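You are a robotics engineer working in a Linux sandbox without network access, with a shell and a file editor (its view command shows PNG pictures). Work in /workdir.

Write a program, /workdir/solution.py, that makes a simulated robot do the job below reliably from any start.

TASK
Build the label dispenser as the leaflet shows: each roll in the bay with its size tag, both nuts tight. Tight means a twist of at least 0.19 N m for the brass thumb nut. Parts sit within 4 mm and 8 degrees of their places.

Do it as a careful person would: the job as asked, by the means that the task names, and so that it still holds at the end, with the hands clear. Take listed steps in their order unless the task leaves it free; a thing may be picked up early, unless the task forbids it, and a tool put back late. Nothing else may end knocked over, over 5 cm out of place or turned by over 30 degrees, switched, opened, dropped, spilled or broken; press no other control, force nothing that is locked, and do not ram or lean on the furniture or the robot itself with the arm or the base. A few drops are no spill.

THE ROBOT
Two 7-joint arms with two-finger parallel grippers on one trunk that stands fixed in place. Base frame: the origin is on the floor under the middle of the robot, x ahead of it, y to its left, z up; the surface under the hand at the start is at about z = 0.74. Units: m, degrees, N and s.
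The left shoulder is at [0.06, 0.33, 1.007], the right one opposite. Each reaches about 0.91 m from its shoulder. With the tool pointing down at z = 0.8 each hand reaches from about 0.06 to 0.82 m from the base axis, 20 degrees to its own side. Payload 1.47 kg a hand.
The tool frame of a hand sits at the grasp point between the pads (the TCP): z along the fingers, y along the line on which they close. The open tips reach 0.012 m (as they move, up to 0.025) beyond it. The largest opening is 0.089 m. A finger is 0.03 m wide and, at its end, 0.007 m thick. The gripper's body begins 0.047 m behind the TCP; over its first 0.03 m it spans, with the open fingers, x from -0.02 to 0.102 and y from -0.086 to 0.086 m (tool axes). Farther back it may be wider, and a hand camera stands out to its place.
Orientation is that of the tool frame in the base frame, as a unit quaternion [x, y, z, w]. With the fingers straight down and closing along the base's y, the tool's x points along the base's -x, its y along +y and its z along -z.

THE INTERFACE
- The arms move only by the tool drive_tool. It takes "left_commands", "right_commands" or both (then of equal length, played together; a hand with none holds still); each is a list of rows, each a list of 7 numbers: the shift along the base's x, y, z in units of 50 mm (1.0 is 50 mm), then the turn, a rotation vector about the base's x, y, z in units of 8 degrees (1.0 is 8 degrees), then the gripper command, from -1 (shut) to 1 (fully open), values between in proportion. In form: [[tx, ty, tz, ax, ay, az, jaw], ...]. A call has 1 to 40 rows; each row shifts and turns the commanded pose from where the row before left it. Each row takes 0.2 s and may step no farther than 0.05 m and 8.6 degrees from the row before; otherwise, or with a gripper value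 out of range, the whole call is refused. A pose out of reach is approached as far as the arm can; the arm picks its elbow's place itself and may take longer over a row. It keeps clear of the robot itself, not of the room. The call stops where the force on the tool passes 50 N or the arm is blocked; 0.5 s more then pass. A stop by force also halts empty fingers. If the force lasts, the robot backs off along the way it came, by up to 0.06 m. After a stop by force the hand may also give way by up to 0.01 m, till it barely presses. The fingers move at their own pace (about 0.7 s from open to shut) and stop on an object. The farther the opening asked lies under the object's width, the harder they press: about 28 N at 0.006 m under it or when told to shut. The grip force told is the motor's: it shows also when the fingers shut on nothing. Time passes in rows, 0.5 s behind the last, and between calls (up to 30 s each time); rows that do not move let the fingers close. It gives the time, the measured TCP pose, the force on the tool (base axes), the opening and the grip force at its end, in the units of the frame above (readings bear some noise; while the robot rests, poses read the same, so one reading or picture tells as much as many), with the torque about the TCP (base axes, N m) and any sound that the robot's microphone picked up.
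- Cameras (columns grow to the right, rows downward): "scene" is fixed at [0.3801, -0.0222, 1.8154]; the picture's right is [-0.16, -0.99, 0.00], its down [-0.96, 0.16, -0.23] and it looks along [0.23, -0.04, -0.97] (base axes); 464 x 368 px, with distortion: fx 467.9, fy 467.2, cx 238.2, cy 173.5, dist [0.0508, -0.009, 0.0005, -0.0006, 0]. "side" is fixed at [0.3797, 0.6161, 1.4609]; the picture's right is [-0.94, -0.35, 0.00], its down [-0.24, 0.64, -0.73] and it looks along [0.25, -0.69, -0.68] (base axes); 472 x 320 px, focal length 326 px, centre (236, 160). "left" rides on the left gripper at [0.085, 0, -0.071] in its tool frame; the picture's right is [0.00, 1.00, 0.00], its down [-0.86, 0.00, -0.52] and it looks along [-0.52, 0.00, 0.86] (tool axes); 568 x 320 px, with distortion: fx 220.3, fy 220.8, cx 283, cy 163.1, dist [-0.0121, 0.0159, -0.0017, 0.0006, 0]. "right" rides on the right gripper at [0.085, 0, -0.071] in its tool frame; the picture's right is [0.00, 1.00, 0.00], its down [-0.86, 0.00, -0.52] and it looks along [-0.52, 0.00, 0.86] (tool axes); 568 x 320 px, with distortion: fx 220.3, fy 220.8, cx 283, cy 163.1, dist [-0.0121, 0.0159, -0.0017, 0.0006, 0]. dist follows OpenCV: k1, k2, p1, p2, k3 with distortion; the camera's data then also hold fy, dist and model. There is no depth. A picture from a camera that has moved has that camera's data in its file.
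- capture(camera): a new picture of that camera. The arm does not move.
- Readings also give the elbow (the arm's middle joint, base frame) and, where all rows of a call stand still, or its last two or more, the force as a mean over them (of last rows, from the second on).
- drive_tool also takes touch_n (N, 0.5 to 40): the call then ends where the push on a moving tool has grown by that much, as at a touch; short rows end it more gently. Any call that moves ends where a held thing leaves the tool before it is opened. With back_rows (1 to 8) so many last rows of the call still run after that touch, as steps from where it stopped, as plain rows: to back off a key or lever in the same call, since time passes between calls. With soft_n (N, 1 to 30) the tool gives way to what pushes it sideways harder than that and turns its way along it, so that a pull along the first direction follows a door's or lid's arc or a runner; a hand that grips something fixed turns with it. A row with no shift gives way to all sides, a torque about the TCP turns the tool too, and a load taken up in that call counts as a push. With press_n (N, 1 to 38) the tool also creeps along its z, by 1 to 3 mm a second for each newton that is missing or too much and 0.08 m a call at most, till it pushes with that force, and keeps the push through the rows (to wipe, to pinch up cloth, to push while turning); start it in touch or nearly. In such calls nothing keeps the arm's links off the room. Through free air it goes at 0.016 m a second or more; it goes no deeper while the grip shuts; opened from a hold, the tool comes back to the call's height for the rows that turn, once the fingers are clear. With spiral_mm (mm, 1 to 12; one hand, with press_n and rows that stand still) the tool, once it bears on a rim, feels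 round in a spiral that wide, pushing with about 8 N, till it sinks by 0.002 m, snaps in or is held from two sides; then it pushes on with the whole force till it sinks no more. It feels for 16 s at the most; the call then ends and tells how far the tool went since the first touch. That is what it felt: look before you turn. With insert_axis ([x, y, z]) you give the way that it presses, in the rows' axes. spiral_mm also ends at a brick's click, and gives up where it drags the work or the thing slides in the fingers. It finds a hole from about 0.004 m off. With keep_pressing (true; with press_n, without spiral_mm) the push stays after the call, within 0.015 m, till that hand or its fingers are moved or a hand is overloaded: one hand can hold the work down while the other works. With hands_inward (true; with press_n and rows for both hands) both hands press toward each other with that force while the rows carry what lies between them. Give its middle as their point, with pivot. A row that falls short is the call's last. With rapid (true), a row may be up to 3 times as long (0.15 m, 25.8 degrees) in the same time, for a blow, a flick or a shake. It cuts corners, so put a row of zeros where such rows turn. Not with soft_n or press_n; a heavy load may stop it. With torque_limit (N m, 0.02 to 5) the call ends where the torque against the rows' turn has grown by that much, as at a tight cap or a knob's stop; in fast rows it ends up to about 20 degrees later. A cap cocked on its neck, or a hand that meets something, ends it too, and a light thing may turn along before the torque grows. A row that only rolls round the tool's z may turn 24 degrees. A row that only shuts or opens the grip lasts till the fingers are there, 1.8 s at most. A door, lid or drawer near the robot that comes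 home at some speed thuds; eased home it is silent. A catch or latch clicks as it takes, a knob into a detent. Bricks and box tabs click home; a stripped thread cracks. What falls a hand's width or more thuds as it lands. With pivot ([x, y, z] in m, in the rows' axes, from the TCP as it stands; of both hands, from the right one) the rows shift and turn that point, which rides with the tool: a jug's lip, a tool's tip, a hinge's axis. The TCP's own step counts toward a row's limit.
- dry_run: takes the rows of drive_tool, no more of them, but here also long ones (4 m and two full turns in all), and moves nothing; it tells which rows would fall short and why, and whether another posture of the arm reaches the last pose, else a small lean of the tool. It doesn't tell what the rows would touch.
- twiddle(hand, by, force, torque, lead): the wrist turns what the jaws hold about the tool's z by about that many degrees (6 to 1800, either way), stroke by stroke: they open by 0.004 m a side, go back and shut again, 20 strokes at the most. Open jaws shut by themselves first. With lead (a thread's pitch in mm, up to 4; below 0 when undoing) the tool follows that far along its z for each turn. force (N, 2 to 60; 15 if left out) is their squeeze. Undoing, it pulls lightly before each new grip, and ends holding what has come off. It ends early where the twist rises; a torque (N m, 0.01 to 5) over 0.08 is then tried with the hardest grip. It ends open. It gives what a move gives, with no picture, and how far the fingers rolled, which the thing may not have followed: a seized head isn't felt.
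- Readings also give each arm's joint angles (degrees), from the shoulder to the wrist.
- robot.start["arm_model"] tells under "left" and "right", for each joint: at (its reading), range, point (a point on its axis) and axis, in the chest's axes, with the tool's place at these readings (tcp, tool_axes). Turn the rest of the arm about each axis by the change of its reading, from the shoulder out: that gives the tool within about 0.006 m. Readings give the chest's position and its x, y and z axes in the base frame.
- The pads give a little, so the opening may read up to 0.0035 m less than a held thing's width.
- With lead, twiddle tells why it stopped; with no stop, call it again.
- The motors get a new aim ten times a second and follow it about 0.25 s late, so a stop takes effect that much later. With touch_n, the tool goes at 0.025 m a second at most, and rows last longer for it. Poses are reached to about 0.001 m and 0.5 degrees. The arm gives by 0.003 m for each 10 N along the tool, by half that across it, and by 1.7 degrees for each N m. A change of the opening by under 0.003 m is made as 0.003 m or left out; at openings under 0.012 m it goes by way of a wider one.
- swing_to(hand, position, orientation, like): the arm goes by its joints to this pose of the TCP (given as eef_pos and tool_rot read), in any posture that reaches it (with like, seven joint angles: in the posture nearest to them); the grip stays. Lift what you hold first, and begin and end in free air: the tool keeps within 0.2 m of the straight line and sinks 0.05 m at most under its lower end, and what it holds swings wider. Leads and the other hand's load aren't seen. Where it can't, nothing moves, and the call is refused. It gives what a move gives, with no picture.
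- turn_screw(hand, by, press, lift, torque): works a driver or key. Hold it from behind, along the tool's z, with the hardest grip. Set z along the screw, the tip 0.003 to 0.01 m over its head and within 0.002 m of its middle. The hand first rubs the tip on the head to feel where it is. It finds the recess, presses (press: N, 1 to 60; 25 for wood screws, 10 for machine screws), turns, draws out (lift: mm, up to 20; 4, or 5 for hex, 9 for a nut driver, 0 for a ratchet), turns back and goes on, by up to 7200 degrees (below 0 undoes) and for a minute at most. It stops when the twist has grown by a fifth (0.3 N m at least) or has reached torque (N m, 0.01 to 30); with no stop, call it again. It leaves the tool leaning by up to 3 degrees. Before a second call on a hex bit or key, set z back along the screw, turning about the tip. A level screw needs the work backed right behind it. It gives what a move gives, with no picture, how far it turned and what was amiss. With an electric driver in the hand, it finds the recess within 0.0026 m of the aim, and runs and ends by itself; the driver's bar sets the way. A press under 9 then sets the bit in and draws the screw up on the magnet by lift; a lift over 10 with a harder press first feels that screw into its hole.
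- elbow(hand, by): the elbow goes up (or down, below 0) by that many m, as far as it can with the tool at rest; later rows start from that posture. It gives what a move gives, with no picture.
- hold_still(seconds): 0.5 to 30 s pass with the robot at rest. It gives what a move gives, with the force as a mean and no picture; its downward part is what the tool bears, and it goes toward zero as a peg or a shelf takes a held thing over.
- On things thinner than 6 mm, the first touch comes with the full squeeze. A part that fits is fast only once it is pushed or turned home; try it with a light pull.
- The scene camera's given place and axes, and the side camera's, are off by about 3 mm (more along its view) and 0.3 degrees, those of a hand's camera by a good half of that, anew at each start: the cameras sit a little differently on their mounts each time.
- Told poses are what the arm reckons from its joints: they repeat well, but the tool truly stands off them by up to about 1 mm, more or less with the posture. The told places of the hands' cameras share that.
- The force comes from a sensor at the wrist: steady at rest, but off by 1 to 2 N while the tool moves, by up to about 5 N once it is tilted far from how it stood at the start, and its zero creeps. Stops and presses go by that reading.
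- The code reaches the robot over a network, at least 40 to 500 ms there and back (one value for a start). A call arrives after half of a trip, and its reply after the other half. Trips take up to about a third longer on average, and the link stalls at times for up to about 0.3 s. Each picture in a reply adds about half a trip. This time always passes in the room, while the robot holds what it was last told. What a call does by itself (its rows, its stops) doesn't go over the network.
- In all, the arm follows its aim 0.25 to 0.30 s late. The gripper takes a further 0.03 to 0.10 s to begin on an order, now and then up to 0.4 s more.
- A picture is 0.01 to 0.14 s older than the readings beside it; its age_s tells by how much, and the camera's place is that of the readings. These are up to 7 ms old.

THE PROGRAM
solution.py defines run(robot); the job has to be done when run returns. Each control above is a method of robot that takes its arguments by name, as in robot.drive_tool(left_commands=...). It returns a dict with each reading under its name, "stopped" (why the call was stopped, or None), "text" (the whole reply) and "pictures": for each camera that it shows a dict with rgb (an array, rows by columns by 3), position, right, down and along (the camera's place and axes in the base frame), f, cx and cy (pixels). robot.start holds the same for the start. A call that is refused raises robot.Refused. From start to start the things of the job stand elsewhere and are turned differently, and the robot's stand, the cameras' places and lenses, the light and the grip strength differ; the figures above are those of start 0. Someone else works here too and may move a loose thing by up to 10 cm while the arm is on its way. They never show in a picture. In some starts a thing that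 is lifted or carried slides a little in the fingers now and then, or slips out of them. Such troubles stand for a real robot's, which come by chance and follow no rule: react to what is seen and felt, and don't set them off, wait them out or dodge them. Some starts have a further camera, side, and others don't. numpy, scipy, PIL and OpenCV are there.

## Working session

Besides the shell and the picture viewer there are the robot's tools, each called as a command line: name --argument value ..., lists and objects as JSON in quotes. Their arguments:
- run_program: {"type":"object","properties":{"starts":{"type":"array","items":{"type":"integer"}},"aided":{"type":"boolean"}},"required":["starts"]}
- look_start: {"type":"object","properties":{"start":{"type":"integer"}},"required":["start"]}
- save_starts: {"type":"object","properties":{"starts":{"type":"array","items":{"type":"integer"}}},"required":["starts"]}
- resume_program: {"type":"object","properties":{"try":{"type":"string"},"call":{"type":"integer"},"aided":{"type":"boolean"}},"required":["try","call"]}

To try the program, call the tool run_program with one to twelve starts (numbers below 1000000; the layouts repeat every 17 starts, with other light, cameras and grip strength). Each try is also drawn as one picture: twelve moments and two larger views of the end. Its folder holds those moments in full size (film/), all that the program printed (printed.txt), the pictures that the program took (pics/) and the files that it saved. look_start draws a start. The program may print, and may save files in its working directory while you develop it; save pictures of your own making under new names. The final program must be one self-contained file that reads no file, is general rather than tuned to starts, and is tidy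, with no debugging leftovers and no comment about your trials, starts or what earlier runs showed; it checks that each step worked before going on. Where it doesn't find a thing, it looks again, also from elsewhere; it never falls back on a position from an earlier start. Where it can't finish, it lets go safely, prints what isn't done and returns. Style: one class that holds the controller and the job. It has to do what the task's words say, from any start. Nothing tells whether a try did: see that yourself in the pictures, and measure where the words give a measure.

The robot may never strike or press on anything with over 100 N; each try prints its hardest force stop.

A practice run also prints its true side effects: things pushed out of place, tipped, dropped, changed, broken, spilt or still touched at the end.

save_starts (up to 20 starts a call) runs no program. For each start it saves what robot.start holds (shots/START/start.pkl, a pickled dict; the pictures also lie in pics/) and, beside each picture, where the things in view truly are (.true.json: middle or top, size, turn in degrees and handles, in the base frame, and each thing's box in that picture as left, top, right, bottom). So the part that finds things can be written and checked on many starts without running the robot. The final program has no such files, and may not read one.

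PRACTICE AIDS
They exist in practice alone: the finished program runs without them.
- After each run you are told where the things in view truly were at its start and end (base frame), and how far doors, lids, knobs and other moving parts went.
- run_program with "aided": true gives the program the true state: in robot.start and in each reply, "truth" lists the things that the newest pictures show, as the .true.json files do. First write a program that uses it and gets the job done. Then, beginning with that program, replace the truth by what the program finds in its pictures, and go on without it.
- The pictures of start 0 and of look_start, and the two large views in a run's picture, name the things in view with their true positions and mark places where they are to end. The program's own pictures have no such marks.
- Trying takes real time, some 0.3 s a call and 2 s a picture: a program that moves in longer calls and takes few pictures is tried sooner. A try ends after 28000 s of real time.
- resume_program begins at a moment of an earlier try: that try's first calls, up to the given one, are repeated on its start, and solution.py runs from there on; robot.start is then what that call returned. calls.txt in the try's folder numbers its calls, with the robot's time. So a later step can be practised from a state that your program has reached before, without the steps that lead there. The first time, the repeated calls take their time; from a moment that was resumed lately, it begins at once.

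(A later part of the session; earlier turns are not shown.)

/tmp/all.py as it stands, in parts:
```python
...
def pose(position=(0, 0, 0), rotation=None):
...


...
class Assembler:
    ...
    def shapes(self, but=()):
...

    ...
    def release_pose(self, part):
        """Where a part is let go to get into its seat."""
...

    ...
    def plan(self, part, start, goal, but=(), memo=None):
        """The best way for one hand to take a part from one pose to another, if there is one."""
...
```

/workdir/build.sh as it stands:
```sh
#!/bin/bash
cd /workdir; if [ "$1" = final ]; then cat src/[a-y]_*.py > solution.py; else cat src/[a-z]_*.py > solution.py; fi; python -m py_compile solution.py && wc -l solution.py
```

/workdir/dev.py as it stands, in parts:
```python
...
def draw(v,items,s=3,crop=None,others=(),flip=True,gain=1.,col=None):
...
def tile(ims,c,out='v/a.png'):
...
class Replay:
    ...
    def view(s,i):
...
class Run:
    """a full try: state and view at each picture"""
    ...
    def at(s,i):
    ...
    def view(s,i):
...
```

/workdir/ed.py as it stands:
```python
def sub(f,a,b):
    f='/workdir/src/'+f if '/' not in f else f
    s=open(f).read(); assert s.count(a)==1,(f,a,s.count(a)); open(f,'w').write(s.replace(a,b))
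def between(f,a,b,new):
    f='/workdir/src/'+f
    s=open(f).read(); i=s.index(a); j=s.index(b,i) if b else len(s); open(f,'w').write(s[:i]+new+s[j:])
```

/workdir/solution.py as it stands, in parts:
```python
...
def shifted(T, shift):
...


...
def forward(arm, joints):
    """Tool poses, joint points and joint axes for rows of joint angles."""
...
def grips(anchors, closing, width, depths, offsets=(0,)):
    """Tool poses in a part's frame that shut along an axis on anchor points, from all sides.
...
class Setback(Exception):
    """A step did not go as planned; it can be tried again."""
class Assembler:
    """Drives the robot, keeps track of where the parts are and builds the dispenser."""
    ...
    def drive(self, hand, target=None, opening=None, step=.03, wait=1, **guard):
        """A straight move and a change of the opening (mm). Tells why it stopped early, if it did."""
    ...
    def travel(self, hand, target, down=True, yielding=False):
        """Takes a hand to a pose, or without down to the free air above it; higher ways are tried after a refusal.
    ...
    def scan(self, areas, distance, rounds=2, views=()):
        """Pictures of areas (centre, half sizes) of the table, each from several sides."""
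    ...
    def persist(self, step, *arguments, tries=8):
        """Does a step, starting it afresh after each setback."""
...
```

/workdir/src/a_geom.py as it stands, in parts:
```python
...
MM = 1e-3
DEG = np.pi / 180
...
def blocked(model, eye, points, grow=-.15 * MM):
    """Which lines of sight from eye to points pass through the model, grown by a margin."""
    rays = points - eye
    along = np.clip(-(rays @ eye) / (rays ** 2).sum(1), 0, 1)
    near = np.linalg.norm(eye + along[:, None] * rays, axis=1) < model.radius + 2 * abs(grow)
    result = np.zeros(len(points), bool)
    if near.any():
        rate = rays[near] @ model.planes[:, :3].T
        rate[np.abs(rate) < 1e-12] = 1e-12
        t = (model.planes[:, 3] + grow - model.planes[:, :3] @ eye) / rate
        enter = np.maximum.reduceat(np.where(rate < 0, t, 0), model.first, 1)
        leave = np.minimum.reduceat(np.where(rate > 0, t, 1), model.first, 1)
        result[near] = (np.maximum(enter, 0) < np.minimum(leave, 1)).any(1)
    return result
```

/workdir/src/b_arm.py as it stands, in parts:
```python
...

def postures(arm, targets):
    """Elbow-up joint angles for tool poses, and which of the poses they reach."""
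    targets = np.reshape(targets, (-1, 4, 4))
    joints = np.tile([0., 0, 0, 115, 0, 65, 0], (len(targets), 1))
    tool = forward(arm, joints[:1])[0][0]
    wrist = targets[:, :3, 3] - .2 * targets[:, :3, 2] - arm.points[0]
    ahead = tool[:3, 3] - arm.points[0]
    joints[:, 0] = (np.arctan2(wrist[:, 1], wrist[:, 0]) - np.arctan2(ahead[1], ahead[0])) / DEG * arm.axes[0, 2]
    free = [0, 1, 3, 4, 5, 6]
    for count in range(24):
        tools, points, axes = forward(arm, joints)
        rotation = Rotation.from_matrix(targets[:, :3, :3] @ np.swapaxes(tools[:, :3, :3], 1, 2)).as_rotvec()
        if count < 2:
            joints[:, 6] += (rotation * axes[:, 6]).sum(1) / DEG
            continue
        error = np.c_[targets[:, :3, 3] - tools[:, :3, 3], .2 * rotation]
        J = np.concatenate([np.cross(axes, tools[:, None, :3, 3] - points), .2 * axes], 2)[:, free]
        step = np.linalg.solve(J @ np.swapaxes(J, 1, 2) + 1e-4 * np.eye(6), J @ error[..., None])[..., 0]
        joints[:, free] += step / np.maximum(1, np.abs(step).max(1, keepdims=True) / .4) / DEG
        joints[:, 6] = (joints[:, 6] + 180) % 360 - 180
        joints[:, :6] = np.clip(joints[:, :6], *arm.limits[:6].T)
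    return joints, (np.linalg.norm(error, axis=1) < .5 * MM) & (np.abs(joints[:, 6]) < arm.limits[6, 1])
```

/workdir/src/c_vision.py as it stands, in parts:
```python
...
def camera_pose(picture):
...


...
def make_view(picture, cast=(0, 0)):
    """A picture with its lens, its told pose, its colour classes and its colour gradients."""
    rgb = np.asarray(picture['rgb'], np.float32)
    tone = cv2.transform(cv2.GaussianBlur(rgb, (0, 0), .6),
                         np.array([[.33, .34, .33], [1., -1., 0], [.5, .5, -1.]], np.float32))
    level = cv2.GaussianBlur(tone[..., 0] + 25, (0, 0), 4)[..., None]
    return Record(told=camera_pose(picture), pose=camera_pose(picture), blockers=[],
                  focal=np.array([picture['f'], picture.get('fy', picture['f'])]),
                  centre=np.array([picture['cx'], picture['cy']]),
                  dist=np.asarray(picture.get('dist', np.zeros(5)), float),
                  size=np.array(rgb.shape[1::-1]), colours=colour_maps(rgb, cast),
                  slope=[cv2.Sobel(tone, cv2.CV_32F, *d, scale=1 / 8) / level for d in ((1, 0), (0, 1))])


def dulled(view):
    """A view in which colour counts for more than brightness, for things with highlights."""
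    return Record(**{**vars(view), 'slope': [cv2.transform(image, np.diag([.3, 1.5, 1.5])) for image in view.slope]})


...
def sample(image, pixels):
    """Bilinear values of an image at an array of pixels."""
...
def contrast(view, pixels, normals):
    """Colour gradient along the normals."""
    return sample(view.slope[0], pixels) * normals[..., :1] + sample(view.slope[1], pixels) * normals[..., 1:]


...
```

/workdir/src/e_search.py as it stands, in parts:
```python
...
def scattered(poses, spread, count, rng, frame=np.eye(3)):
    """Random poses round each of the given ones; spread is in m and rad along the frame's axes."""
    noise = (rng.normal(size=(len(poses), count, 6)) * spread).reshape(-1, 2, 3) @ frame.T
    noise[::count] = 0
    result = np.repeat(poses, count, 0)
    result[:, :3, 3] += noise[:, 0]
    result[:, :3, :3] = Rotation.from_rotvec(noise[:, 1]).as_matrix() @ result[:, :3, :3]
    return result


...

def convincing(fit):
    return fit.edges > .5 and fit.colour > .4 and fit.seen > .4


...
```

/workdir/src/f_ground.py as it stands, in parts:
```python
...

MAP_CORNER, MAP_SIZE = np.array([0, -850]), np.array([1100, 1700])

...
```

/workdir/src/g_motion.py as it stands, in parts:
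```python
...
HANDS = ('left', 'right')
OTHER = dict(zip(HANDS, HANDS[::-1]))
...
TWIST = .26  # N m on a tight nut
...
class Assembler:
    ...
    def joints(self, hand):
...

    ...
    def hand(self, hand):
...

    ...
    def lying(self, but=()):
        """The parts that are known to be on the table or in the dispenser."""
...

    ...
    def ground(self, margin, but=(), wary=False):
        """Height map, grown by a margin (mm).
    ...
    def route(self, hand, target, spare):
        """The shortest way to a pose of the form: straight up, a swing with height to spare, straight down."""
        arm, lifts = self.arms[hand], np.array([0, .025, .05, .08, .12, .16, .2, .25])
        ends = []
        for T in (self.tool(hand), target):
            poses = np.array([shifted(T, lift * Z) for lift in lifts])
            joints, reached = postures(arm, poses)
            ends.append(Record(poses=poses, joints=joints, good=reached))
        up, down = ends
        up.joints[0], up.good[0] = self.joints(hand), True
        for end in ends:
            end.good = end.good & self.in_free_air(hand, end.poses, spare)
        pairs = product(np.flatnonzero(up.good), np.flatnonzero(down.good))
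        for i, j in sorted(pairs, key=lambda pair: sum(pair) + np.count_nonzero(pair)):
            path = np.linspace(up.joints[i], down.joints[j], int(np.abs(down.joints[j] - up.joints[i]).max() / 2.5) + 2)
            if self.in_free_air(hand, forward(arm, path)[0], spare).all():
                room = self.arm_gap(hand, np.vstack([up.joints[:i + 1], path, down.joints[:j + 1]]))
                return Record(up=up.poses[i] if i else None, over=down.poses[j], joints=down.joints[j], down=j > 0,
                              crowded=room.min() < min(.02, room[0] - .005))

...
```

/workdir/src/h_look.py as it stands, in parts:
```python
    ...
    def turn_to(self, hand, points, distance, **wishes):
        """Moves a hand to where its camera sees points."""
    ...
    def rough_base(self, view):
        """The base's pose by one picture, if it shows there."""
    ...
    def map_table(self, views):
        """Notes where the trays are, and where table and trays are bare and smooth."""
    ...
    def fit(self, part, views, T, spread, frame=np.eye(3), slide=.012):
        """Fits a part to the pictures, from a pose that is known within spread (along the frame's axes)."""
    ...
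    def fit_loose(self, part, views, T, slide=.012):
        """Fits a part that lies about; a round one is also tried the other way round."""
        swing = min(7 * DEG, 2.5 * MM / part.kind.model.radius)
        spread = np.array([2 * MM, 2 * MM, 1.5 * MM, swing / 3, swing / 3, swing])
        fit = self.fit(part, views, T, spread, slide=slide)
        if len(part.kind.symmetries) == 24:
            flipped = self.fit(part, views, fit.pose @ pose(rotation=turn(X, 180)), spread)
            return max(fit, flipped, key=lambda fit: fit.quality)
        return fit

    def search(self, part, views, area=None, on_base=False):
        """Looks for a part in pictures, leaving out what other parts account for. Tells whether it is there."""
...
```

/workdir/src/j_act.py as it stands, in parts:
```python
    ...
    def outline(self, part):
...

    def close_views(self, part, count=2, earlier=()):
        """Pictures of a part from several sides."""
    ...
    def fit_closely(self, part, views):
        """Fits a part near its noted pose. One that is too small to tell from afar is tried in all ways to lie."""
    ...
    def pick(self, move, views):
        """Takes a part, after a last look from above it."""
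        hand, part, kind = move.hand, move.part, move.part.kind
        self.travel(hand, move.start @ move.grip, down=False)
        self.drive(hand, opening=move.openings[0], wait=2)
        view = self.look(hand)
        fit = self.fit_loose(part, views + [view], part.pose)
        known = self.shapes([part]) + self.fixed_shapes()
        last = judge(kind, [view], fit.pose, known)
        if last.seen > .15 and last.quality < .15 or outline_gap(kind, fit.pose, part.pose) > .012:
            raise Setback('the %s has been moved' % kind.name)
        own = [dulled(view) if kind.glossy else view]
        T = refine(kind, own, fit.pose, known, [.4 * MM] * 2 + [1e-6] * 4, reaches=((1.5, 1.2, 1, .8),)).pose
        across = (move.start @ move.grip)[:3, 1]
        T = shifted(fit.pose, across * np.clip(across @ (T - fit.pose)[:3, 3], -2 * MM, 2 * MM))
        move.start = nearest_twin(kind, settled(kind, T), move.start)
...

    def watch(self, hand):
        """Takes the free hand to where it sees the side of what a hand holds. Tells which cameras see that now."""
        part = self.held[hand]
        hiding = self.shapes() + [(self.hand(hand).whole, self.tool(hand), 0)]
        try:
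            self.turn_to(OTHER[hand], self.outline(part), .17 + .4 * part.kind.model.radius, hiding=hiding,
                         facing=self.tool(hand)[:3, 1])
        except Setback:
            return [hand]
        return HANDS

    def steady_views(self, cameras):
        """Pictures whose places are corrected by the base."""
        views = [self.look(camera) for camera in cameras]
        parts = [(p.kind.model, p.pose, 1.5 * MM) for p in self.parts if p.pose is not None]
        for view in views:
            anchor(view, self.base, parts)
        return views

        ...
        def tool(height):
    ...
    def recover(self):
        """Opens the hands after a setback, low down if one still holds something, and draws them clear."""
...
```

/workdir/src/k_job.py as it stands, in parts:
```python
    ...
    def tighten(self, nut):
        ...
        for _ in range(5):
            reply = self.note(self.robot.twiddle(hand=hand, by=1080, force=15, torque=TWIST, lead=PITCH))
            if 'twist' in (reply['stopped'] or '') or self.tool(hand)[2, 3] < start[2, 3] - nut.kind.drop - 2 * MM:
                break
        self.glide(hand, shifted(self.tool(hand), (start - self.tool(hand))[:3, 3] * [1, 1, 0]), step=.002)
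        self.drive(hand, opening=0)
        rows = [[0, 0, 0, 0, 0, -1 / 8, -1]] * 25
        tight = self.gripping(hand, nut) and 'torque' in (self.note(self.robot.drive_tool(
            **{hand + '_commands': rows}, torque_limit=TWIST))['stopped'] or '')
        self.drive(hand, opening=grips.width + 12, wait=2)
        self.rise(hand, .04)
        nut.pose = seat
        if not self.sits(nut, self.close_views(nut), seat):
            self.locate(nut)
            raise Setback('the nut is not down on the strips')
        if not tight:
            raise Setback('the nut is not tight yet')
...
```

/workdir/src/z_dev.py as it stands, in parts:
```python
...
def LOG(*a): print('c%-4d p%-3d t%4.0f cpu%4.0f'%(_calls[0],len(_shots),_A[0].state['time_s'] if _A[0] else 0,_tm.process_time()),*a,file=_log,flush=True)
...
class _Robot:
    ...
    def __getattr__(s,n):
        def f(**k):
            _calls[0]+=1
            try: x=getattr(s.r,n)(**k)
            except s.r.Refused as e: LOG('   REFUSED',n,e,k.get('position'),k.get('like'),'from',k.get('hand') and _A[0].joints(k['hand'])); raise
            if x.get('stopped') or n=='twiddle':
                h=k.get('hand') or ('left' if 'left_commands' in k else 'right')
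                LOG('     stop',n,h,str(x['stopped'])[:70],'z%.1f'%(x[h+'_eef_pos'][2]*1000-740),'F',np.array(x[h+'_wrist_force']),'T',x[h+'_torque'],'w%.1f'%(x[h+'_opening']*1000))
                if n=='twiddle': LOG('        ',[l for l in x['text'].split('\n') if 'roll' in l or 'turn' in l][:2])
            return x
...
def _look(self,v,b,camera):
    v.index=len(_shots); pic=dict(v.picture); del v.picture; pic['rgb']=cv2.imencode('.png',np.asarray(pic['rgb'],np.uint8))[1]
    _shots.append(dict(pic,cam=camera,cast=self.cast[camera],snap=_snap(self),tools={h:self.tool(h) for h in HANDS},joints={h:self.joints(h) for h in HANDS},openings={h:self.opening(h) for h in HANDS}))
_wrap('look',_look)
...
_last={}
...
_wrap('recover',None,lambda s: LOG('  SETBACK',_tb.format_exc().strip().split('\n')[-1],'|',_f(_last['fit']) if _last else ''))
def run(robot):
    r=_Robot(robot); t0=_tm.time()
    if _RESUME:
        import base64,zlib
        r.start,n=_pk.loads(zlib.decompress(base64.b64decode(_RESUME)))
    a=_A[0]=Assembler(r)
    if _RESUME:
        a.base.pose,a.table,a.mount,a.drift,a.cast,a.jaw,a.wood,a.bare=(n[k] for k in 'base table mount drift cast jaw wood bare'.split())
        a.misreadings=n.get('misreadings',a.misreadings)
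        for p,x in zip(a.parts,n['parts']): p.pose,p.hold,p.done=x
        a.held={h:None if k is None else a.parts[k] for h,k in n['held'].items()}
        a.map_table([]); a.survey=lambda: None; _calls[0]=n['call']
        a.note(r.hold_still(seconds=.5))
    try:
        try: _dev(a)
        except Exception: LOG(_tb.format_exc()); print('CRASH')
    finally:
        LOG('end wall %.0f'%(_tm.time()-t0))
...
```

```bash
cd /workdir && export OMP_NUM_THREADS=1 OPENBLAS_NUM_THREADS=1 && f(){ cut -c1-10,24-${1:-150} | sed 's/stopped in row//; s/the force on the tool changed by as[a-z ]*/FORCE /; s/<run_path>.Setback://'; }; grep -B14 -A8 'no place to look' runs/019_start116/log.txt | grep -v rolled | f; grep -A9 '===== 18' runs/019_start109/log.txt | head -9 | f; cat > t46.py <<'E'
from dev import *
ims=[]
for run,idx,w,h,s in (('019_start109',(182,183),160,130,3),('019_start111',(88,89),480,195,2)):
    R=Run(run)
    for i in idx:
        v=R.view(i); a=R.a; p=[q for q in a.held.values() if q][0]
        ims.append(draw(v,[(p.kind.model,p.pose)],s,crop=(p.pose[:3,3],w,h),others=a.shapes()))
tile([np.hstack(ims[:2]),ims[2],ims[3]],2)
E
python t46.py
```

```text
c383  p88 6   locate nut e0.77 c0.98 s1.1 [609.1 412.2 757.7] axis [-0.  -0.4 10. ] moved 1.6
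c383  p88 7   plan nut left 0.4 tilt 0/0 38 38 
c393  p89 8   picked w25.6 hover e0.85 c0.88 s0.4 [ 0.2 -0.3 -0.4] mm [-0.  0.  0.] deg
c402  p91 8   hold 1.6 [ 0.6  0.2 -1.5] mm [ 0.  0. -0.] deg
c408  p91 8      stop drive_tool left  5 (left hand): FORCE 69.0 F [0.5 0.5 0.2] T [-0.
c408  p91 8    lower short 1.5 F [0.5 0.5 0.2]
c412  p93 8   sits True e0.84 c0.73 s1.1 [ 0.6  0.4 -0.6] mm [-1.   2.1  0. ] deg
c422  p93 9      stop twiddle left None z64.3 F [ 0.7 -0.3  0.4] T [0.04, 0.11, 0.0] w39.2
c423  p93 9      stop twiddle left None z61.0 F [1.3 0.2 0.3] T [-0.02, 0.2, 0.0] w38.0
c424  p93 9      stop twiddle left the twist at the wrist rose to the torque asked for z60.9 F [1.4 0.  0.4] T [0.01, 0.22, 0.0] w38.0
c427  p93 9      stop drive_tool left  4 (left hand): the torque grew by the amount asked; the z60.9 F [ 0.7 -1.3  0.7] T [
c429  p93 9   SETBACK  the left hand finds no place to look from | e0.84 c0.73 s1.1
c438  p93 9      stop twiddle left the twist at the wrist rose to the torque asked for z61.8 F [1.  0.1 0.3] T [0.0, 0.16, 0.0] w39.2
c441  p93 9      stop drive_tool left  3 (left hand): the torque grew by the amount asked; the z61.8 F [1.1 0.3 0.6] T [-0.
c449  p95 9   sits True e0.77 c0.83 s1.1 [-0.5  0.2  0.5] mm [-0.  -1.2 -0. ] deg
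c449  p95 9 ===== 10 nut
c453  p97 2   locate nut e0.85 c0.95 s1.1 [373.  363.6 756.4] axis [-0.3 -0.1 10. ] moved 1.4
c453  p97 3   plan nut left 0.4 tilt 0/0 38 38 
c462  p98 3   picked w24.8 hover e0.90 c0.98 s0.5 [0.2 0.  0.1] mm [-0. -0. -0.] deg
c786  p1692 ===== 18 S roll
c792  p1712   locate S roll e0.72 c0.88 s1.5 [569.6 349.9 780.4] axis [  0.1 -10.   -0. ] moved 1.5
c792  p1713   plan S roll left 0.5 tilt 0/0 76 76 
c801  p1723   picked w64.4 hover e0.78 c0.86 s0.8 [ 0.  -0.1 -0. ] mm [-0.  -0.  -0.1] deg
c808  p1744   hold 0.0 [0. 0. 0.] mm [0. 0. 0.] deg
c814  p1744      stop drive_tool left  5 (left hand): FORCE 105.1 F [ 0.  -0.1 -1.3] T 
c814  p1744    lower short 33.5 F [ 0.  -0.1 -1.3]
c817  p1764   hold 32.3 [ 0.1 30.1  0.9] mm [ 2.8 -0.   0.3] deg
c822  p1784   hold 0.5 [-0.1  0.1  0.3] mm [ 0.  -0.   0.3] deg
```

View /workdir/v/a.png

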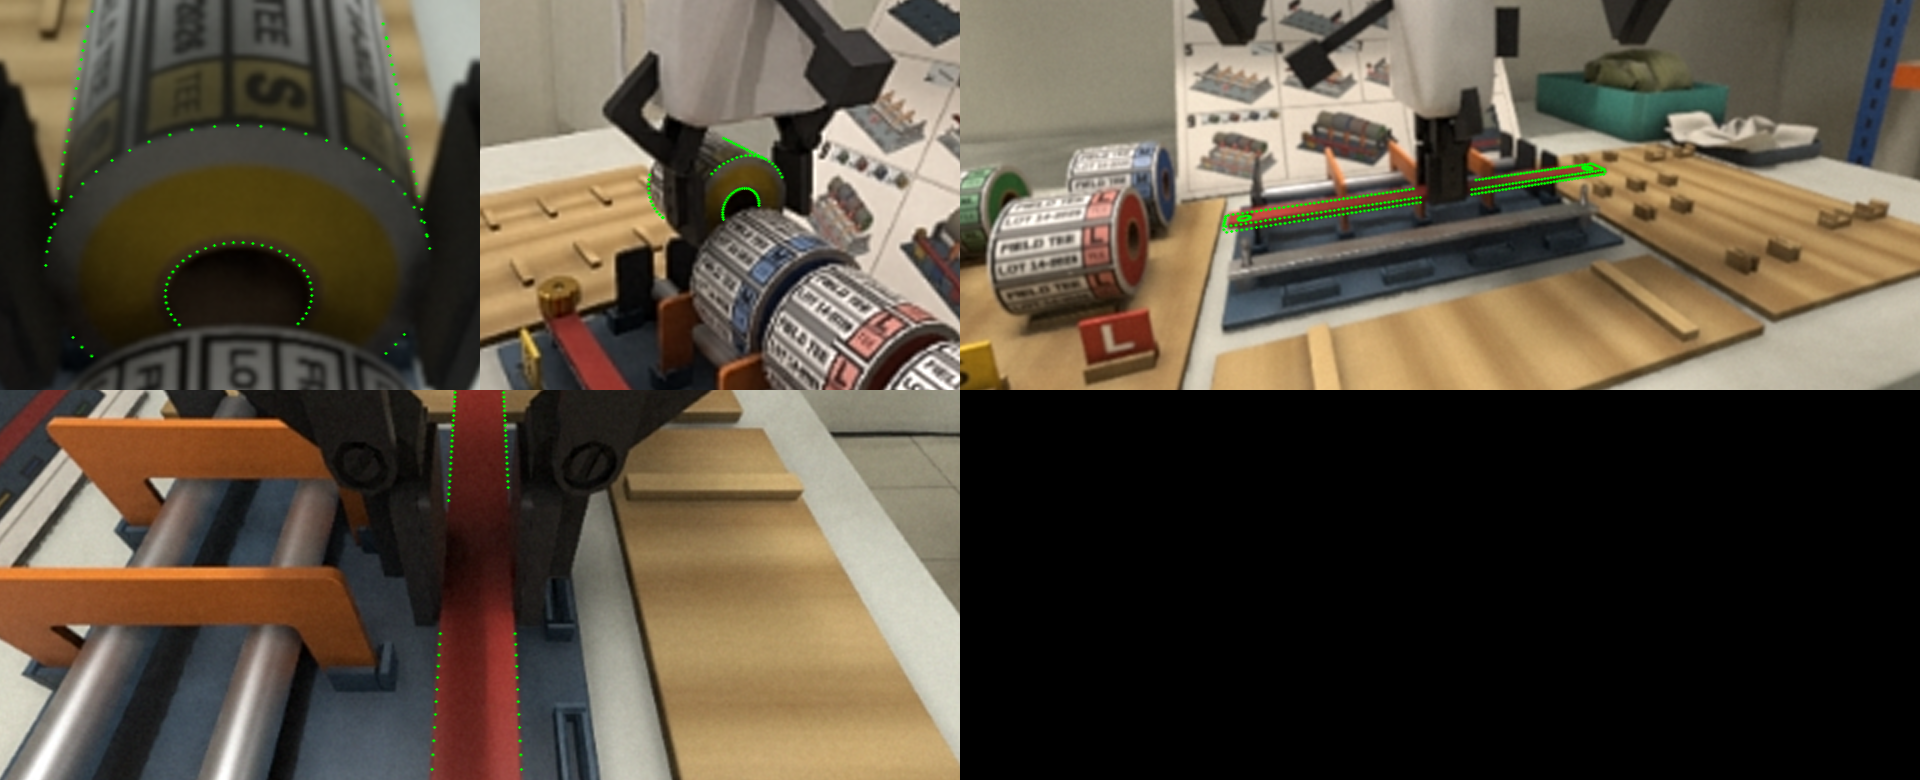

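```bash
cd /workdir && export OMP_NUM_THREADS=1 OPENBLAS_NUM_THREADS=1 && cat > t47.py <<'E'
from dev import *
import resource
M=lambda: resource.getrusage(resource.RUSAGE_SELF).ru_maxrss//1024
R=Run('019_start113'); print('loaded',M()); t=time.time()
V=[R.view(i) for i in range(17)]; a=R.at(16); print('views',M())
for v in V: del v.rgb
for p in a.parts: p.pose=None
a.rough_base(V[0]); print('base',M())
for name, part in product(('roll', 'red strip', 'divider', 'cheek', 'silver strip', 'roller', 'tag', 'nut'), a.parts):
    if part.kind.name.endswith(name): a.search(part,V[1:])
print('search',M(),len(a.lying()),time.time()-t); a.map_table(V[1:]); print('map',M())
for p in a.parts[:12]: a.plan(p,p.pose,a.release_pose(p)); a.ground(16,wary=True)
print('plan',M())
E
python t47.py; python - <<'E'
from ed import *
between('a_geom.py',"    near = np.linalg.norm(eye + along","    return result",'''    near = np.flatnonzero(np.linalg.norm(eye + along[:, None] * rays, axis=1) < model.radius + 2 * abs(grow))
    result = np.zeros(len(points), bool)
    room = np.float32(model.planes[:, 3] + grow - model.planes[:, :3] @ eye)
    for first in range(0, len(near), 1000):
        some = near[first:first + 1000]
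        rate = np.float32(rays[some] @ model.planes[:, :3].T)
        rate[np.abs(rate) < 1e-12] = 1e-12
        t = room / rate
        enter = np.maximum.reduceat(np.where(rate < 0, t, 0), model.first, 1)
        leave = np.minimum.reduceat(np.where(rate > 0, t, 1), model.first, 1)
        result[some] = (np.maximum(enter, 0) < np.minimum(leave, 1)).any(1)
''')
sub('c_vision.py',"""    return Record(**{**vars(view), 'slope': [cv2.transform(image, np.diag([.3, 1.5, 1.5])) for image in view.slope]})""",
"""    return Record(**{**vars(view), 'weights': np.float32([.3, 1.5, 1.5])})""")
sub('c_vision.py',"pose=camera_pose(picture), blockers=[],","pose=camera_pose(picture), blockers=[], weights=np.ones(3, np.float32),")
sub('c_vision.py',"    return sample(view.slope[0], pixels) * normals[..., :1] + sample(view.slope[1], pixels) * normals[..., 1:]",
"    return (sample(view.slope[0], pixels) * normals[..., :1] + sample(view.slope[1], pixels) * normals[..., 1:]) * view.weights")
sub('f_ground.py',"np.array([0, -850]), np.array([1100, 1700])","np.array([100, -780]), np.array([900, 1500])")
sub('g_motion.py',"[-3:])","[-2:])")
# route: the wrist may stand near its limit
sub('b_arm.py','''def postures(arm, targets):
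    """Elbow-up joint angles for tool poses, and which of the poses they reach."""''','''def postures(arm, targets, roll=None):
    """Elbow-up joint angles for tool poses, and which of the poses they reach. roll: where the last joint stands now."""''')
sub('b_arm.py',"""    return joints, (np.linalg.norm(error, axis=1) < .5 * MM) & (np.abs(joints[:, 6]) < arm.limits[6, 1])""",
"""    reached = np.linalg.norm(error, axis=1) < .5 * MM
    if roll is None:
        return joints, reached & (np.abs(joints[:, 6]) < arm.limits[6, 1])
    joints[:, 6] = (joints[:, 6] - roll + 180) % 360 - 180 + roll
    return joints, reached""")
sub('g_motion.py',"        for T in (self.tool(hand), target):","        for T, roll in ((self.tool(hand), self.joints(hand)[6]), (target, None)):")
sub('g_motion.py',"            joints, reached = postures(arm, poses)\n","            joints, reached = postures(arm, poses, roll)\n")
sub('k_job.py',"torque_limit=TWIST))","torque_limit=.85 * TWIST))")
sub('j_act.py',"""        fit = self.fit_loose(part, views + [view], part.pose)
        known""","""        fit = self.fit(part, views + [view], part.pose, loose_spread(kind))
        known""")
sub('h_look.py',"""        swing = min(7 * DEG, 2.5 * MM / part.kind.model.radius)
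        spread = np.array([2 * MM, 2 * MM, 1.5 * MM, swing / 3, swing / 3, swing])
""","""        spread = loose_spread(part.kind)
""")
sub('e_search.py',"def convincing(fit):",'''def loose_spread(kind):
    """How well the pose of a part that has been found is known."""
    swing = min(7 * DEG, 2.5 * MM / kind.model.radius)
    return np.array([2 * MM, 2 * MM, 1.5 * MM, swing / 3, swing / 3, swing])


def convincing(fit):''')
between('j_act.py',"    def watch(self, hand):","    def steady_views",'''    def watch(self, hand):
        """Takes the free hand to where it sees the side of what a hand holds, or the nearer end of a long part.

        Tells which cameras see it now."""
        part, other = self.held[hand], OTHER[hand]
        points = self.outline(part)
        distances = np.linalg.norm(points - self.arms[other].points[0] * [0, 9, 0], axis=1)
        hiding = self.shapes() + [(self.hand(hand).whole, self.tool(hand), 0)]
        try:
            self.turn_to(other, points[distances < distances.min() + .12], .17, hiding=hiding, facing=self.tool(hand)[:3, 1])
        except Setback:
            return [hand]
        return HANDS

''')
E
grep -n 'wood\b\|self.bare\|MAP_SIZE // 4' src/*.py | head; python t47.py
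```

```text
loaded 138
views 279
base 281
search 419 19 68.23752641677856
map 425
plan 425
src/a_geom.py:15:PAINTS = {'red': (-5, 33, .36, 2), 'orange': (34, 62, .6, 2), 'wood': (50, 70, .28, .58), 'brass': (62, 81, .58, 1.3),
src/c_vision.py:52:    maps['tint'] = cv2.dilate(step((grey - .2) / .03) * (1 - maps['wood']), np.ones((3, 3)))
src/g_motion.py:50:        self.wood, self.bare = np.ones(MAP_SIZE // 4, np.uint8), np.zeros(MAP_SIZE // 4, np.uint8)
src/h_look.py:185:            sums += weight * [np.ones(len(points)), sample(view.colours[COLOURS.index('wood')], pixels) / 255, np.minimum(slope, .06)]
src/h_look.py:187:        for grid, values in ((self.wood, sums[1] > .3 * sums[0]), (self.bare, sums[2] < .022 * sums[0])):
src/h_look.py:189:        trays = cv2.morphologyEx(self.wood, cv2.MORPH_OPEN, np.ones((2, 2)))
src/i_plan.py:80:                       for free in (level & (cv2.medianBlur(self.bare, 3) > 0), ground < self.table + .01))
src/z_dev.py:45:    LOG('=====',[q is p for q in s.parts].index(True),p.kind.name); _snaps.append(dict(_snap(s),wood=s.wood.copy(),bare=s.bare.copy()))
src/z_dev.py:66:        a.base.pose,a.table,a.mount,a.drift,a.cast,a.jaw,a.wood,a.bare=(n[k] for k in 'base table mount drift cast jaw wood bare'.split())
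src/z_dev.py:77:        _pk.dump({k:v for k,v in r.start.items()},open('start.pkl','wb')); _pk.dump(_shots,open('shots.pkl','wb')); _pk.dump(_snaps+[dict(_snap(a),wood=a.wood,bare=a.bare)],open('snaps.pkl','wb'))
loaded 139
views 279
base 281
search 281 19 67.79934763908386
map 281
plan 335
```

```bash
cd /workdir && python - <<'E'
from ed import *
sub('f_ground.py',"np.array([100, -780])","np.array([100, -770])")
sub('j_act.py',"""        distances = np.linalg.norm(points - self.arms[other].points[0] * [0, 9, 0], axis=1)
""","""        towards = points[:, 1] * np.sign(self.arms[other].points[0, 1])
""")
sub('j_act.py',"points[distances < distances.min() + .12]","points[towards > towards.max() - .12]")
sub('z_dev.py',"        a.misreadings=n.get(","        if a.wood.shape[0]>225: a.wood,a.bare=(np.ascontiguousarray(w[25:250,20:395]) for w in (a.wood,a.bare))\n        a.misreadings=n.get(")
sub('z_dev.py',"            if x.get('stopped') or","            if 'truth' in x: _last['truth']=x['truth']\n            if x.get('stopped') or")
sub('z_dev.py',"dict(pic,cam=camera,","dict(pic,truth=_last.get('truth'),cam=camera,")
sub('z_dev.py',"def run(robot):","""_DROP=[lambda part: False]; _rng=np.random.default_rng()
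_swing=Assembler.swing
def swing(self,hand,target,joints):
    p=self.held[hand]
    if p and _DROP[0](p):
        j0=self.joints(hand); f=_rng.uniform(.1,.85); j=[j0+(joints-j0)*k for k in (f,min(f+.25,1))]; T=forward(self.arms[hand],np.array(j))[0]
        _swing(self,hand,T[0],j[0]); self.drive(hand,T[1],opening=min(p.kind.grips.width+16,89),wait=0,step=.03); self.drive(hand,wait=3)
        LOG('  INJECTED DROP',p.kind.name,'f%.2f'%f,p.pose[:3,3]*1000); raise Setback('injected drop')
    return _swing(self,hand,target,joints)
Assembler.swing=swing
def run(robot):""")
E
cat > /tmp/drop.py <<'E'
def _dev(a):
    a.persist(a.survey)
    key=tuple(np.round(a.base.pose[:2,3]/.05).astype(int))
    stage={(10,-1):0,(12,0):2,(11,0):4,(11,-2):0,(13,0):7,(10,-2):4}[key]
    for p in a.parts[:stage]: a.persist(a.place,p); p.done=True
    order=[0,1,4,5,6,11,12,13,14,9,10,15,18,2,7,3,8] if stage else [0,1,4,5,11,12,2,13,3,7,9,16,8,17]
    for k in order:
        p=a.parts[k]
        if p.done: continue
        try:
            v=a.close_views(p); fit=a.fit_closely(p,v)
            if not convincing(fit): continue
            p.pose=fit.pose; m=a.plan(p,p.pose,a.release_pose(p))
            if not m: continue
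            a.pick(m,v); _DROP[0]=lambda p: True
            a.travel(m.hand,shifted(m.goal,.04*Z)@m.grip,down=False)
        except Setback:
            held=p.hold is not None
            _DROP[0]=lambda p: False; a.recover()
            if not held: continue
            first=len(_shots)
            try:
                c=np.r_[p.pose[:2,3],a.table+.02]; v=a.close_views(p); p.pose=None
                a.scan([(c,(.16,.16))],.27,3,v)
            except Setback: pass
            LOG('CASE',k,first,len(_shots),c*1000); p.pose=None
E
./build.sh; cat /tmp/drop.py >> solution.py; python -m py_compile solution.py; cp /tmp/drop.py dropdata.py
```

```text
1974 solution.py
```

run_program --starts '[122,123,125,127,131,134]' --aided true

```text
start 122: the program ran to its end; ended at 871 s after 515 calls; force stops 0; side effects: none; picture: runs/020_start122/film.png
truly, at the start (base frame, m): dispenser base middle [0.5, -0.05, 0.762], turned -90.0 degrees; notched cheek middle [0.385, -0.25, 0.775], turned -90.0 degrees; notched cheek middle [0.385, -0.295, 0.775], turned -90.0 degrees; roll divider middle [0.535, -0.25, 0.775], turned -90.0 degrees; roll divider middle [0.535, -0.295, 0.775], turned -90.0 degrees; roll divider middle [0.535, -0.34, 0.775], turned -90.0 degrees; bed roller middle [0.46, -0.395, 0.764], turned 0.0 degrees; bed roller middle [0.46, -0.445, 0.764], turned 0.0 degrees; small size roll middle [0.47, 0.3, 0.78], turned -90.0 degrees; small size tag middle [0.385, 0.213, 0.764], turned -90.0 degrees; medium size roll middle [0.575, 0.19, 0.786], turned -90.0 degrees; medium size tag middle [0.385, 0.341, 0.764], turned -90.0 degrees; large size roll middle [0.47, 0.19, 0.784], turned -90.0 degrees; large size tag middle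 [0.385, 0.149, 0.764], turned -90.0 degrees; extra large size roll middle [0.575, 0.3, 0.782], turned -90.0 degrees; extra large size tag middle [0.385, 0.277, 0.764], turned -90.0 degrees
truly, at the end (base frame, m): dispenser base middle [0.5, -0.05, 0.762], turned -90.0 degrees; notched cheek middle [0.532, -0.025, 0.757], turned -90.0 degrees; notched cheek middle [0.427, -0.263, 0.76], turned -90.0 degrees; roll divider middle [0.552, -0.119, 0.758], turned 4.0 degrees; roll divider middle [0.535, -0.295, 0.775], turned -90.0 degrees; roll divider middle [0.595, -0.153, 0.756], turned -90.0 degrees; bed roller middle [0.516, -0.26, 0.762], turned 28.0 degrees; bed roller middle [0.497, -0.389, 0.756], turned 16.0 degrees; small size roll middle [0.47, 0.3, 0.78], turned -90.0 degrees; small size tag middle [0.385, 0.213, 0.764], turned -90.0 degrees; medium size roll middle [0.523, 0.071, 0.786], turned -98.0 degrees; medium size tag middle [0.435, 0.238, 0.764], turned -90.0 degrees; large size roll middle [0.616, 0.134, 0.784], turned -77.0 degrees; large size tag middle [0.416, 0.056, 0.769], turned -93.0 degrees; extra large size roll middle [0.575, 0.3, 0.782], turned -90.0 degrees; extra large size tag middle [0.455, 0.142, 0.764], turned -90.0 degrees

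start 123: the program ran to its end; ended at 1051 s after 611 calls; force stops 0; side effects: none; picture: runs/020_start123/film.png
truly, at the start (base frame, m): dispenser base middle [0.6, 0.0, 0.762], turned -90.0 degrees; notched cheek middle [0.463, -0.203, 0.775], turned -90.0 degrees; notched cheek middle [0.463, -0.248, 0.775], turned -90.0 degrees; roll divider middle [0.613, -0.202, 0.775], turned -90.0 degrees; roll divider middle [0.613, -0.247, 0.775], turned -90.0 degrees; roll divider middle [0.613, -0.292, 0.775], turned -90.0 degrees; bed roller middle [0.539, -0.348, 0.764], turned 0.0 degrees; bed roller middle [0.539, -0.398, 0.764], turned 0.0 degrees; small size roll middle [0.57, 0.35, 0.78], turned -90.0 degrees; small size tag middle [0.485, 0.263, 0.764], turned -90.0 degrees; medium size roll middle [0.675, 0.24, 0.786], turned -90.0 degrees; medium size tag middle [0.485, 0.391, 0.764], turned -90.0 degrees; large size roll middle [0.57, 0.24, 0.784], turned -90.0 degrees; large size tag middle [0.485, 0.199, 0.764], turned -90.0 degrees; extra large size roll middle [0.676, 0.331, 0.782], turned 87.0 degrees; extra large size tag middle [0.485, 0.327, 0.764], turned -90.0 degrees
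truly, at the end (base frame, m): dispenser base middle [0.6, 0.0, 0.762], turned -90.0 degrees; notched cheek middle [0.632, 0.134, 0.775], turned -90.0 degrees; notched cheek middle [0.633, -0.133, 0.775], turned -90.0 degrees; roll divider middle [0.646, -0.046, 0.775], turned -89.0 degrees; roll divider middle [0.619, -0.154, 0.762], turned -90.0 degrees; roll divider middle [0.656, -0.053, 0.775], turned -92.0 degrees; bed roller middle [0.625, -0.089, 0.809], turned 69.0 degrees; bed roller middle [0.663, -0.198, 0.769], turned 51.0 degrees; small size roll middle [0.572, 0.309, 0.78], turned -88.0 degrees; small size tag middle [0.498, 0.22, 0.764], turned -90.0 degrees; medium size roll middle [0.674, 0.241, 0.786], turned -90.0 degrees; medium size tag middle [0.551, 0.09, 0.749], turned 26.0 degrees; large size roll middle [0.569, 0.237, 0.784], turned -93.0 degrees; large size tag middle [0.507, -0.103, 0.755], turned 90.0 degrees; extra large size roll middle [1.11, 0.346, 0.774], turned 99.0 degrees; extra large size tag middle [0.549, 0.181, 0.764], turned -89.0 degrees

start 125: the program ran to its end; ended at 974 s after 636 calls; force stops 0; side effects: none; picture: runs/020_start125/film.png
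truly, at the start (base frame, m): dispenser base middle [0.55, 0.0, 0.762], turned -90.0 degrees; notched cheek middle [0.435, -0.2, 0.775], turned -90.0 degrees; notched cheek middle [0.435, -0.245, 0.775], turned -90.0 degrees; roll divider middle [0.585, -0.2, 0.775], turned -90.0 degrees; roll divider middle [0.585, -0.245, 0.775], turned -90.0 degrees; roll divider middle [0.585, -0.29, 0.775], turned -90.0 degrees; bed roller middle [0.51, -0.345, 0.764], turned 0.0 degrees; bed roller middle [0.51, -0.395, 0.764], turned 0.0 degrees; small size roll middle [0.52, 0.35, 0.78], turned -90.0 degrees; small size tag middle [0.435, 0.263, 0.764], turned -90.0 degrees; medium size roll middle [0.625, 0.24, 0.786], turned -90.0 degrees; medium size tag middle [0.435, 0.391, 0.764], turned -90.0 degrees; large size roll middle [0.52, 0.24, 0.784], turned -90.0 degrees; large size tag middle [0.435, 0.199, 0.764], turned -90.0 degrees; extra large size roll middle [0.625, 0.35, 0.782], turned -90.0 degrees; extra large size tag middle [0.435, 0.327, 0.764], turned -90.0 degrees
truly, at the end (base frame, m): dispenser base middle [0.55, 0.0, 0.762], turned -90.0 degrees; notched cheek middle [0.582, -0.133, 0.775], turned -90.0 degrees; notched cheek middle [0.582, 0.134, 0.775], turned -90.0 degrees; roll divider middle [0.625, -0.147, 0.75], turned 141.0 degrees; roll divider middle [0.574, -0.081, 0.78], turned -91.0 degrees; roll divider middle [0.594, -0.19, 0.763], turned -91.0 degrees; bed roller middle [0.558, 0.0, 0.77], turned 90.0 degrees; bed roller middle [0.607, 0.0, 0.77], turned 90.0 degrees; small size roll middle [0.582, 0.169, 0.777], turned 89.0 degrees; small size tag middle [0.48, 0.183, 0.749], turned -107.0 degrees; medium size roll middle [0.625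, 0.241, 0.786], turned -91.0 degrees; medium size tag middle [0.471, 0.236, 0.749], turned -101.0 degrees; large size roll middle [0.52, 0.24, 0.784], turned -90.0 degrees; large size tag middle [0.473, 0.025, 0.764], turned -90.0 degrees; extra large size roll middle [0.659, 0.178, 0.782], turned -89.0 degrees; extra large size tag middle [0.517, 0.046, 0.749], turned -94.0 degrees

start 127: the program ran to its end; ended at 482 s after 273 calls; force stops 0; side effects: none; picture: runs/020_start127/film.png
truly, at the start (base frame, m): dispenser base middle [0.55, -0.1, 0.762], turned -90.0 degrees; notched cheek middle [0.435, -0.3, 0.775], turned -90.0 degrees; notched cheek middle [0.435, -0.345, 0.775], turned -90.0 degrees; roll divider middle [0.585, -0.3, 0.775], turned -90.0 degrees; roll divider middle [0.585, -0.345, 0.775], turned -90.0 degrees; roll divider middle [0.585, -0.39, 0.775], turned -90.0 degrees; bed roller middle [0.51, -0.445, 0.764], turned 0.0 degrees; bed roller middle [0.51, -0.495, 0.764], turned 0.0 degrees; small size roll middle [0.52, 0.25, 0.78], turned -90.0 degrees; small size tag middle [0.435, 0.163, 0.764], turned -90.0 degrees; medium size roll middle [0.625, 0.14, 0.786], turned -90.0 degrees; medium size tag middle [0.435, 0.291, 0.764], turned -90.0 degrees; large size roll middle [0.52, 0.14, 0.784], turned -90.0 degrees; large size tag middle [0.435, 0.099, 0.764], turned -90.0 degrees; extra large size roll middle [0.625, 0.25, 0.782], turned -90.0 degrees; extra large size tag middle [0.435, 0.227, 0.764], turned -90.0 degrees
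truly, at the end (base frame, m): dispenser base middle [0.55, -0.1, 0.762], turned -90.0 degrees; notched cheek middle [0.527, -0.279, 0.755], turned -90.0 degrees; notched cheek middle [0.545, -0.242, 0.769], turned -53.0 degrees; roll divider middle [0.595, -0.095, 0.788], turned -90.0 degrees; roll divider middle [0.61, -0.249, 0.766], turned 61.0 degrees; roll divider middle [0.585, -0.391, 0.775], turned -90.0 degrees; bed roller middle [0.51, -0.445, 0.764], turned 0.0 degrees; bed roller middle [0.51, -0.495, 0.764], turned 0.0 degrees; small size roll middle [0.519, 0.25, 0.78], turned -90.0 degrees; small size tag middle [0.434, 0.163, 0.764], turned -90.0 degrees; medium size roll middle [0.624, 0.14, 0.786], turned -89.0 degrees; medium size tag middle [0.433, 0.291, 0.764], turned -90.0 degrees; large size roll middle [0.519, 0.14, 0.784], turned -90.0 degrees; large size tag middle [0.467, -0.093, 0.756], turned -12.0 degrees; extra large size roll middle [0.624, 0.25, 0.782], turned -90.0 degrees; extra large size tag middle [0.442, 0.131, 0.749], turned -90.0 degrees
CRASH

start 131: the program ran to its end; ended at 1037 s after 630 calls; force stops 0; side effects: none; picture: runs/020_start131/film.png
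truly, at the start (base frame, m): dispenser base middle [0.65, 0.0, 0.762], turned -90.0 degrees; notched cheek middle [0.535, -0.2, 0.775], turned -90.0 degrees; notched cheek middle [0.535, -0.245, 0.775], turned -90.0 degrees; roll divider middle [0.685, -0.2, 0.775], turned -90.0 degrees; roll divider middle [0.685, -0.245, 0.775], turned -90.0 degrees; roll divider middle [0.685, -0.29, 0.775], turned -90.0 degrees; bed roller middle [0.61, -0.345, 0.764], turned 0.0 degrees; bed roller middle [0.61, -0.395, 0.764], turned 0.0 degrees; small size roll middle [0.62, 0.35, 0.78], turned -90.0 degrees; small size tag middle [0.535, 0.263, 0.764], turned -90.0 degrees; medium size roll middle [0.725, 0.24, 0.786], turned -90.0 degrees; medium size tag middle [0.535, 0.391, 0.764], turned -90.0 degrees; large size roll middle [0.454, 0.271, 0.784], turned 161.0 degrees; large size tag middle [0.535, 0.199, 0.764], turned -90.0 degrees; extra large size roll middle [0.725, 0.35, 0.782], turned -90.0 degrees; extra large size tag middle [0.535, 0.327, 0.764], turned -90.0 degrees
truly, at the end (base frame, m): dispenser base middle [0.65, 0.0, 0.762], turned -90.0 degrees; notched cheek middle [0.683, -0.134, 0.775], turned -90.0 degrees; notched cheek middle [0.683, 0.135, 0.775], turned -90.0 degrees; roll divider middle [0.684, 0.067, 0.775], turned -90.0 degrees; roll divider middle [0.684, -0.067, 0.775], turned -90.0 degrees; roll divider middle [0.684, 0.0, 0.775], turned -90.0 degrees; bed roller middle [0.659, -0.002, 0.77], turned 90.0 degrees; bed roller middle [0.707, -0.002, 0.77], turned 90.0 degrees; small size roll middle [0.678, 0.17, 0.78], turned -89.0 degrees; small size tag middle [0.548, 0.141, 0.747], turned -90.0 degrees; medium size roll middle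 [0.724, 0.24, 0.786], turned -90.0 degrees; medium size tag middle [0.545, 0.071, 0.746], turned 1.0 degrees; large size roll middle [0.453, 0.271, 0.784], turned 161.0 degrees; large size tag middle [0.546, 0.173, 0.764], turned -89.0 degrees; extra large size roll middle [0.773, 0.158, 0.78], turned -138.0 degrees; extra large size tag middle [0.567, 0.272, 0.764], turned -90.0 degrees

start 134: the program ran to its end; ended at 1127 s after 585 calls; force stops 0; side effects: none; picture: runs/020_start134/film.png
truly, at the start (base frame, m): dispenser base middle [0.5, -0.1, 0.762], turned -90.0 degrees; notched cheek middle [0.385, -0.3, 0.775], turned -90.0 degrees; notched cheek middle [0.385, -0.345, 0.775], turned -90.0 degrees; roll divider middle [0.535, -0.3, 0.775], turned -90.0 degrees; roll divider middle [0.535, -0.345, 0.775], turned -90.0 degrees; roll divider middle [0.535, -0.39, 0.775], turned -90.0 degrees; bed roller middle [0.46, -0.445, 0.764], turned 0.0 degrees; bed roller middle [0.46, -0.495, 0.764], turned 0.0 degrees; small size roll middle [0.473, 0.272, 0.78], turned 78.0 degrees; small size tag middle [0.385, 0.163, 0.764], turned -90.0 degrees; medium size roll middle [0.575, 0.14, 0.786], turned -90.0 degrees; medium size tag middle [0.385, 0.291, 0.764], turned -90.0 degrees; large size roll middle [0.31, 0.333, 0.782], turned -80.0 degrees; large size tag middle [0.385, 0.099, 0.764], turned -90.0 degrees; extra large size roll middle [0.575, 0.25, 0.782], turned -90.0 degrees; extra large size tag middle [0.385, 0.227, 0.764], turned -90.0 degrees
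truly, at the end (base frame, m): dispenser base middle [0.5, -0.1, 0.762], turned -90.0 degrees; notched cheek middle [0.532, 0.033, 0.775], turned -90.0 degrees; notched cheek middle [0.533, -0.234, 0.775], turned -90.0 degrees; roll divider middle [0.59, -0.151, 0.765], turned 0.0 degrees; roll divider middle [0.546, -0.267, 0.756], turned -102.0 degrees; roll divider middle [0.543, -0.317, 0.775], turned -90.0 degrees; bed roller middle [0.557, -0.101, 0.77], turned 90.0 degrees; bed roller middle [0.509, -0.102, 0.77], turned 90.0 degrees; small size roll middle [0.521, 0.082, 0.78], turned -41.0 degrees; small size tag middle [0.365, 0.101, 0.754], turned -94.0 degrees; medium size roll middle [0.574, 0.145, 0.786], turned -89.0 degrees; medium size tag middle [0.429, 0.072, 0.749], turned -92.0 degrees; large size roll middle [0.31, 0.333, 0.782], turned -80.0 degrees; large size tag middle [0.443, -0.104, 0.749], turned -89.0 degrees; extra large size roll middle [0.608, 0.065, 0.782], turned 168.0 degrees; extra large size tag middle [0.466, -0.017, 0.764], turned -90.0 degrees
```

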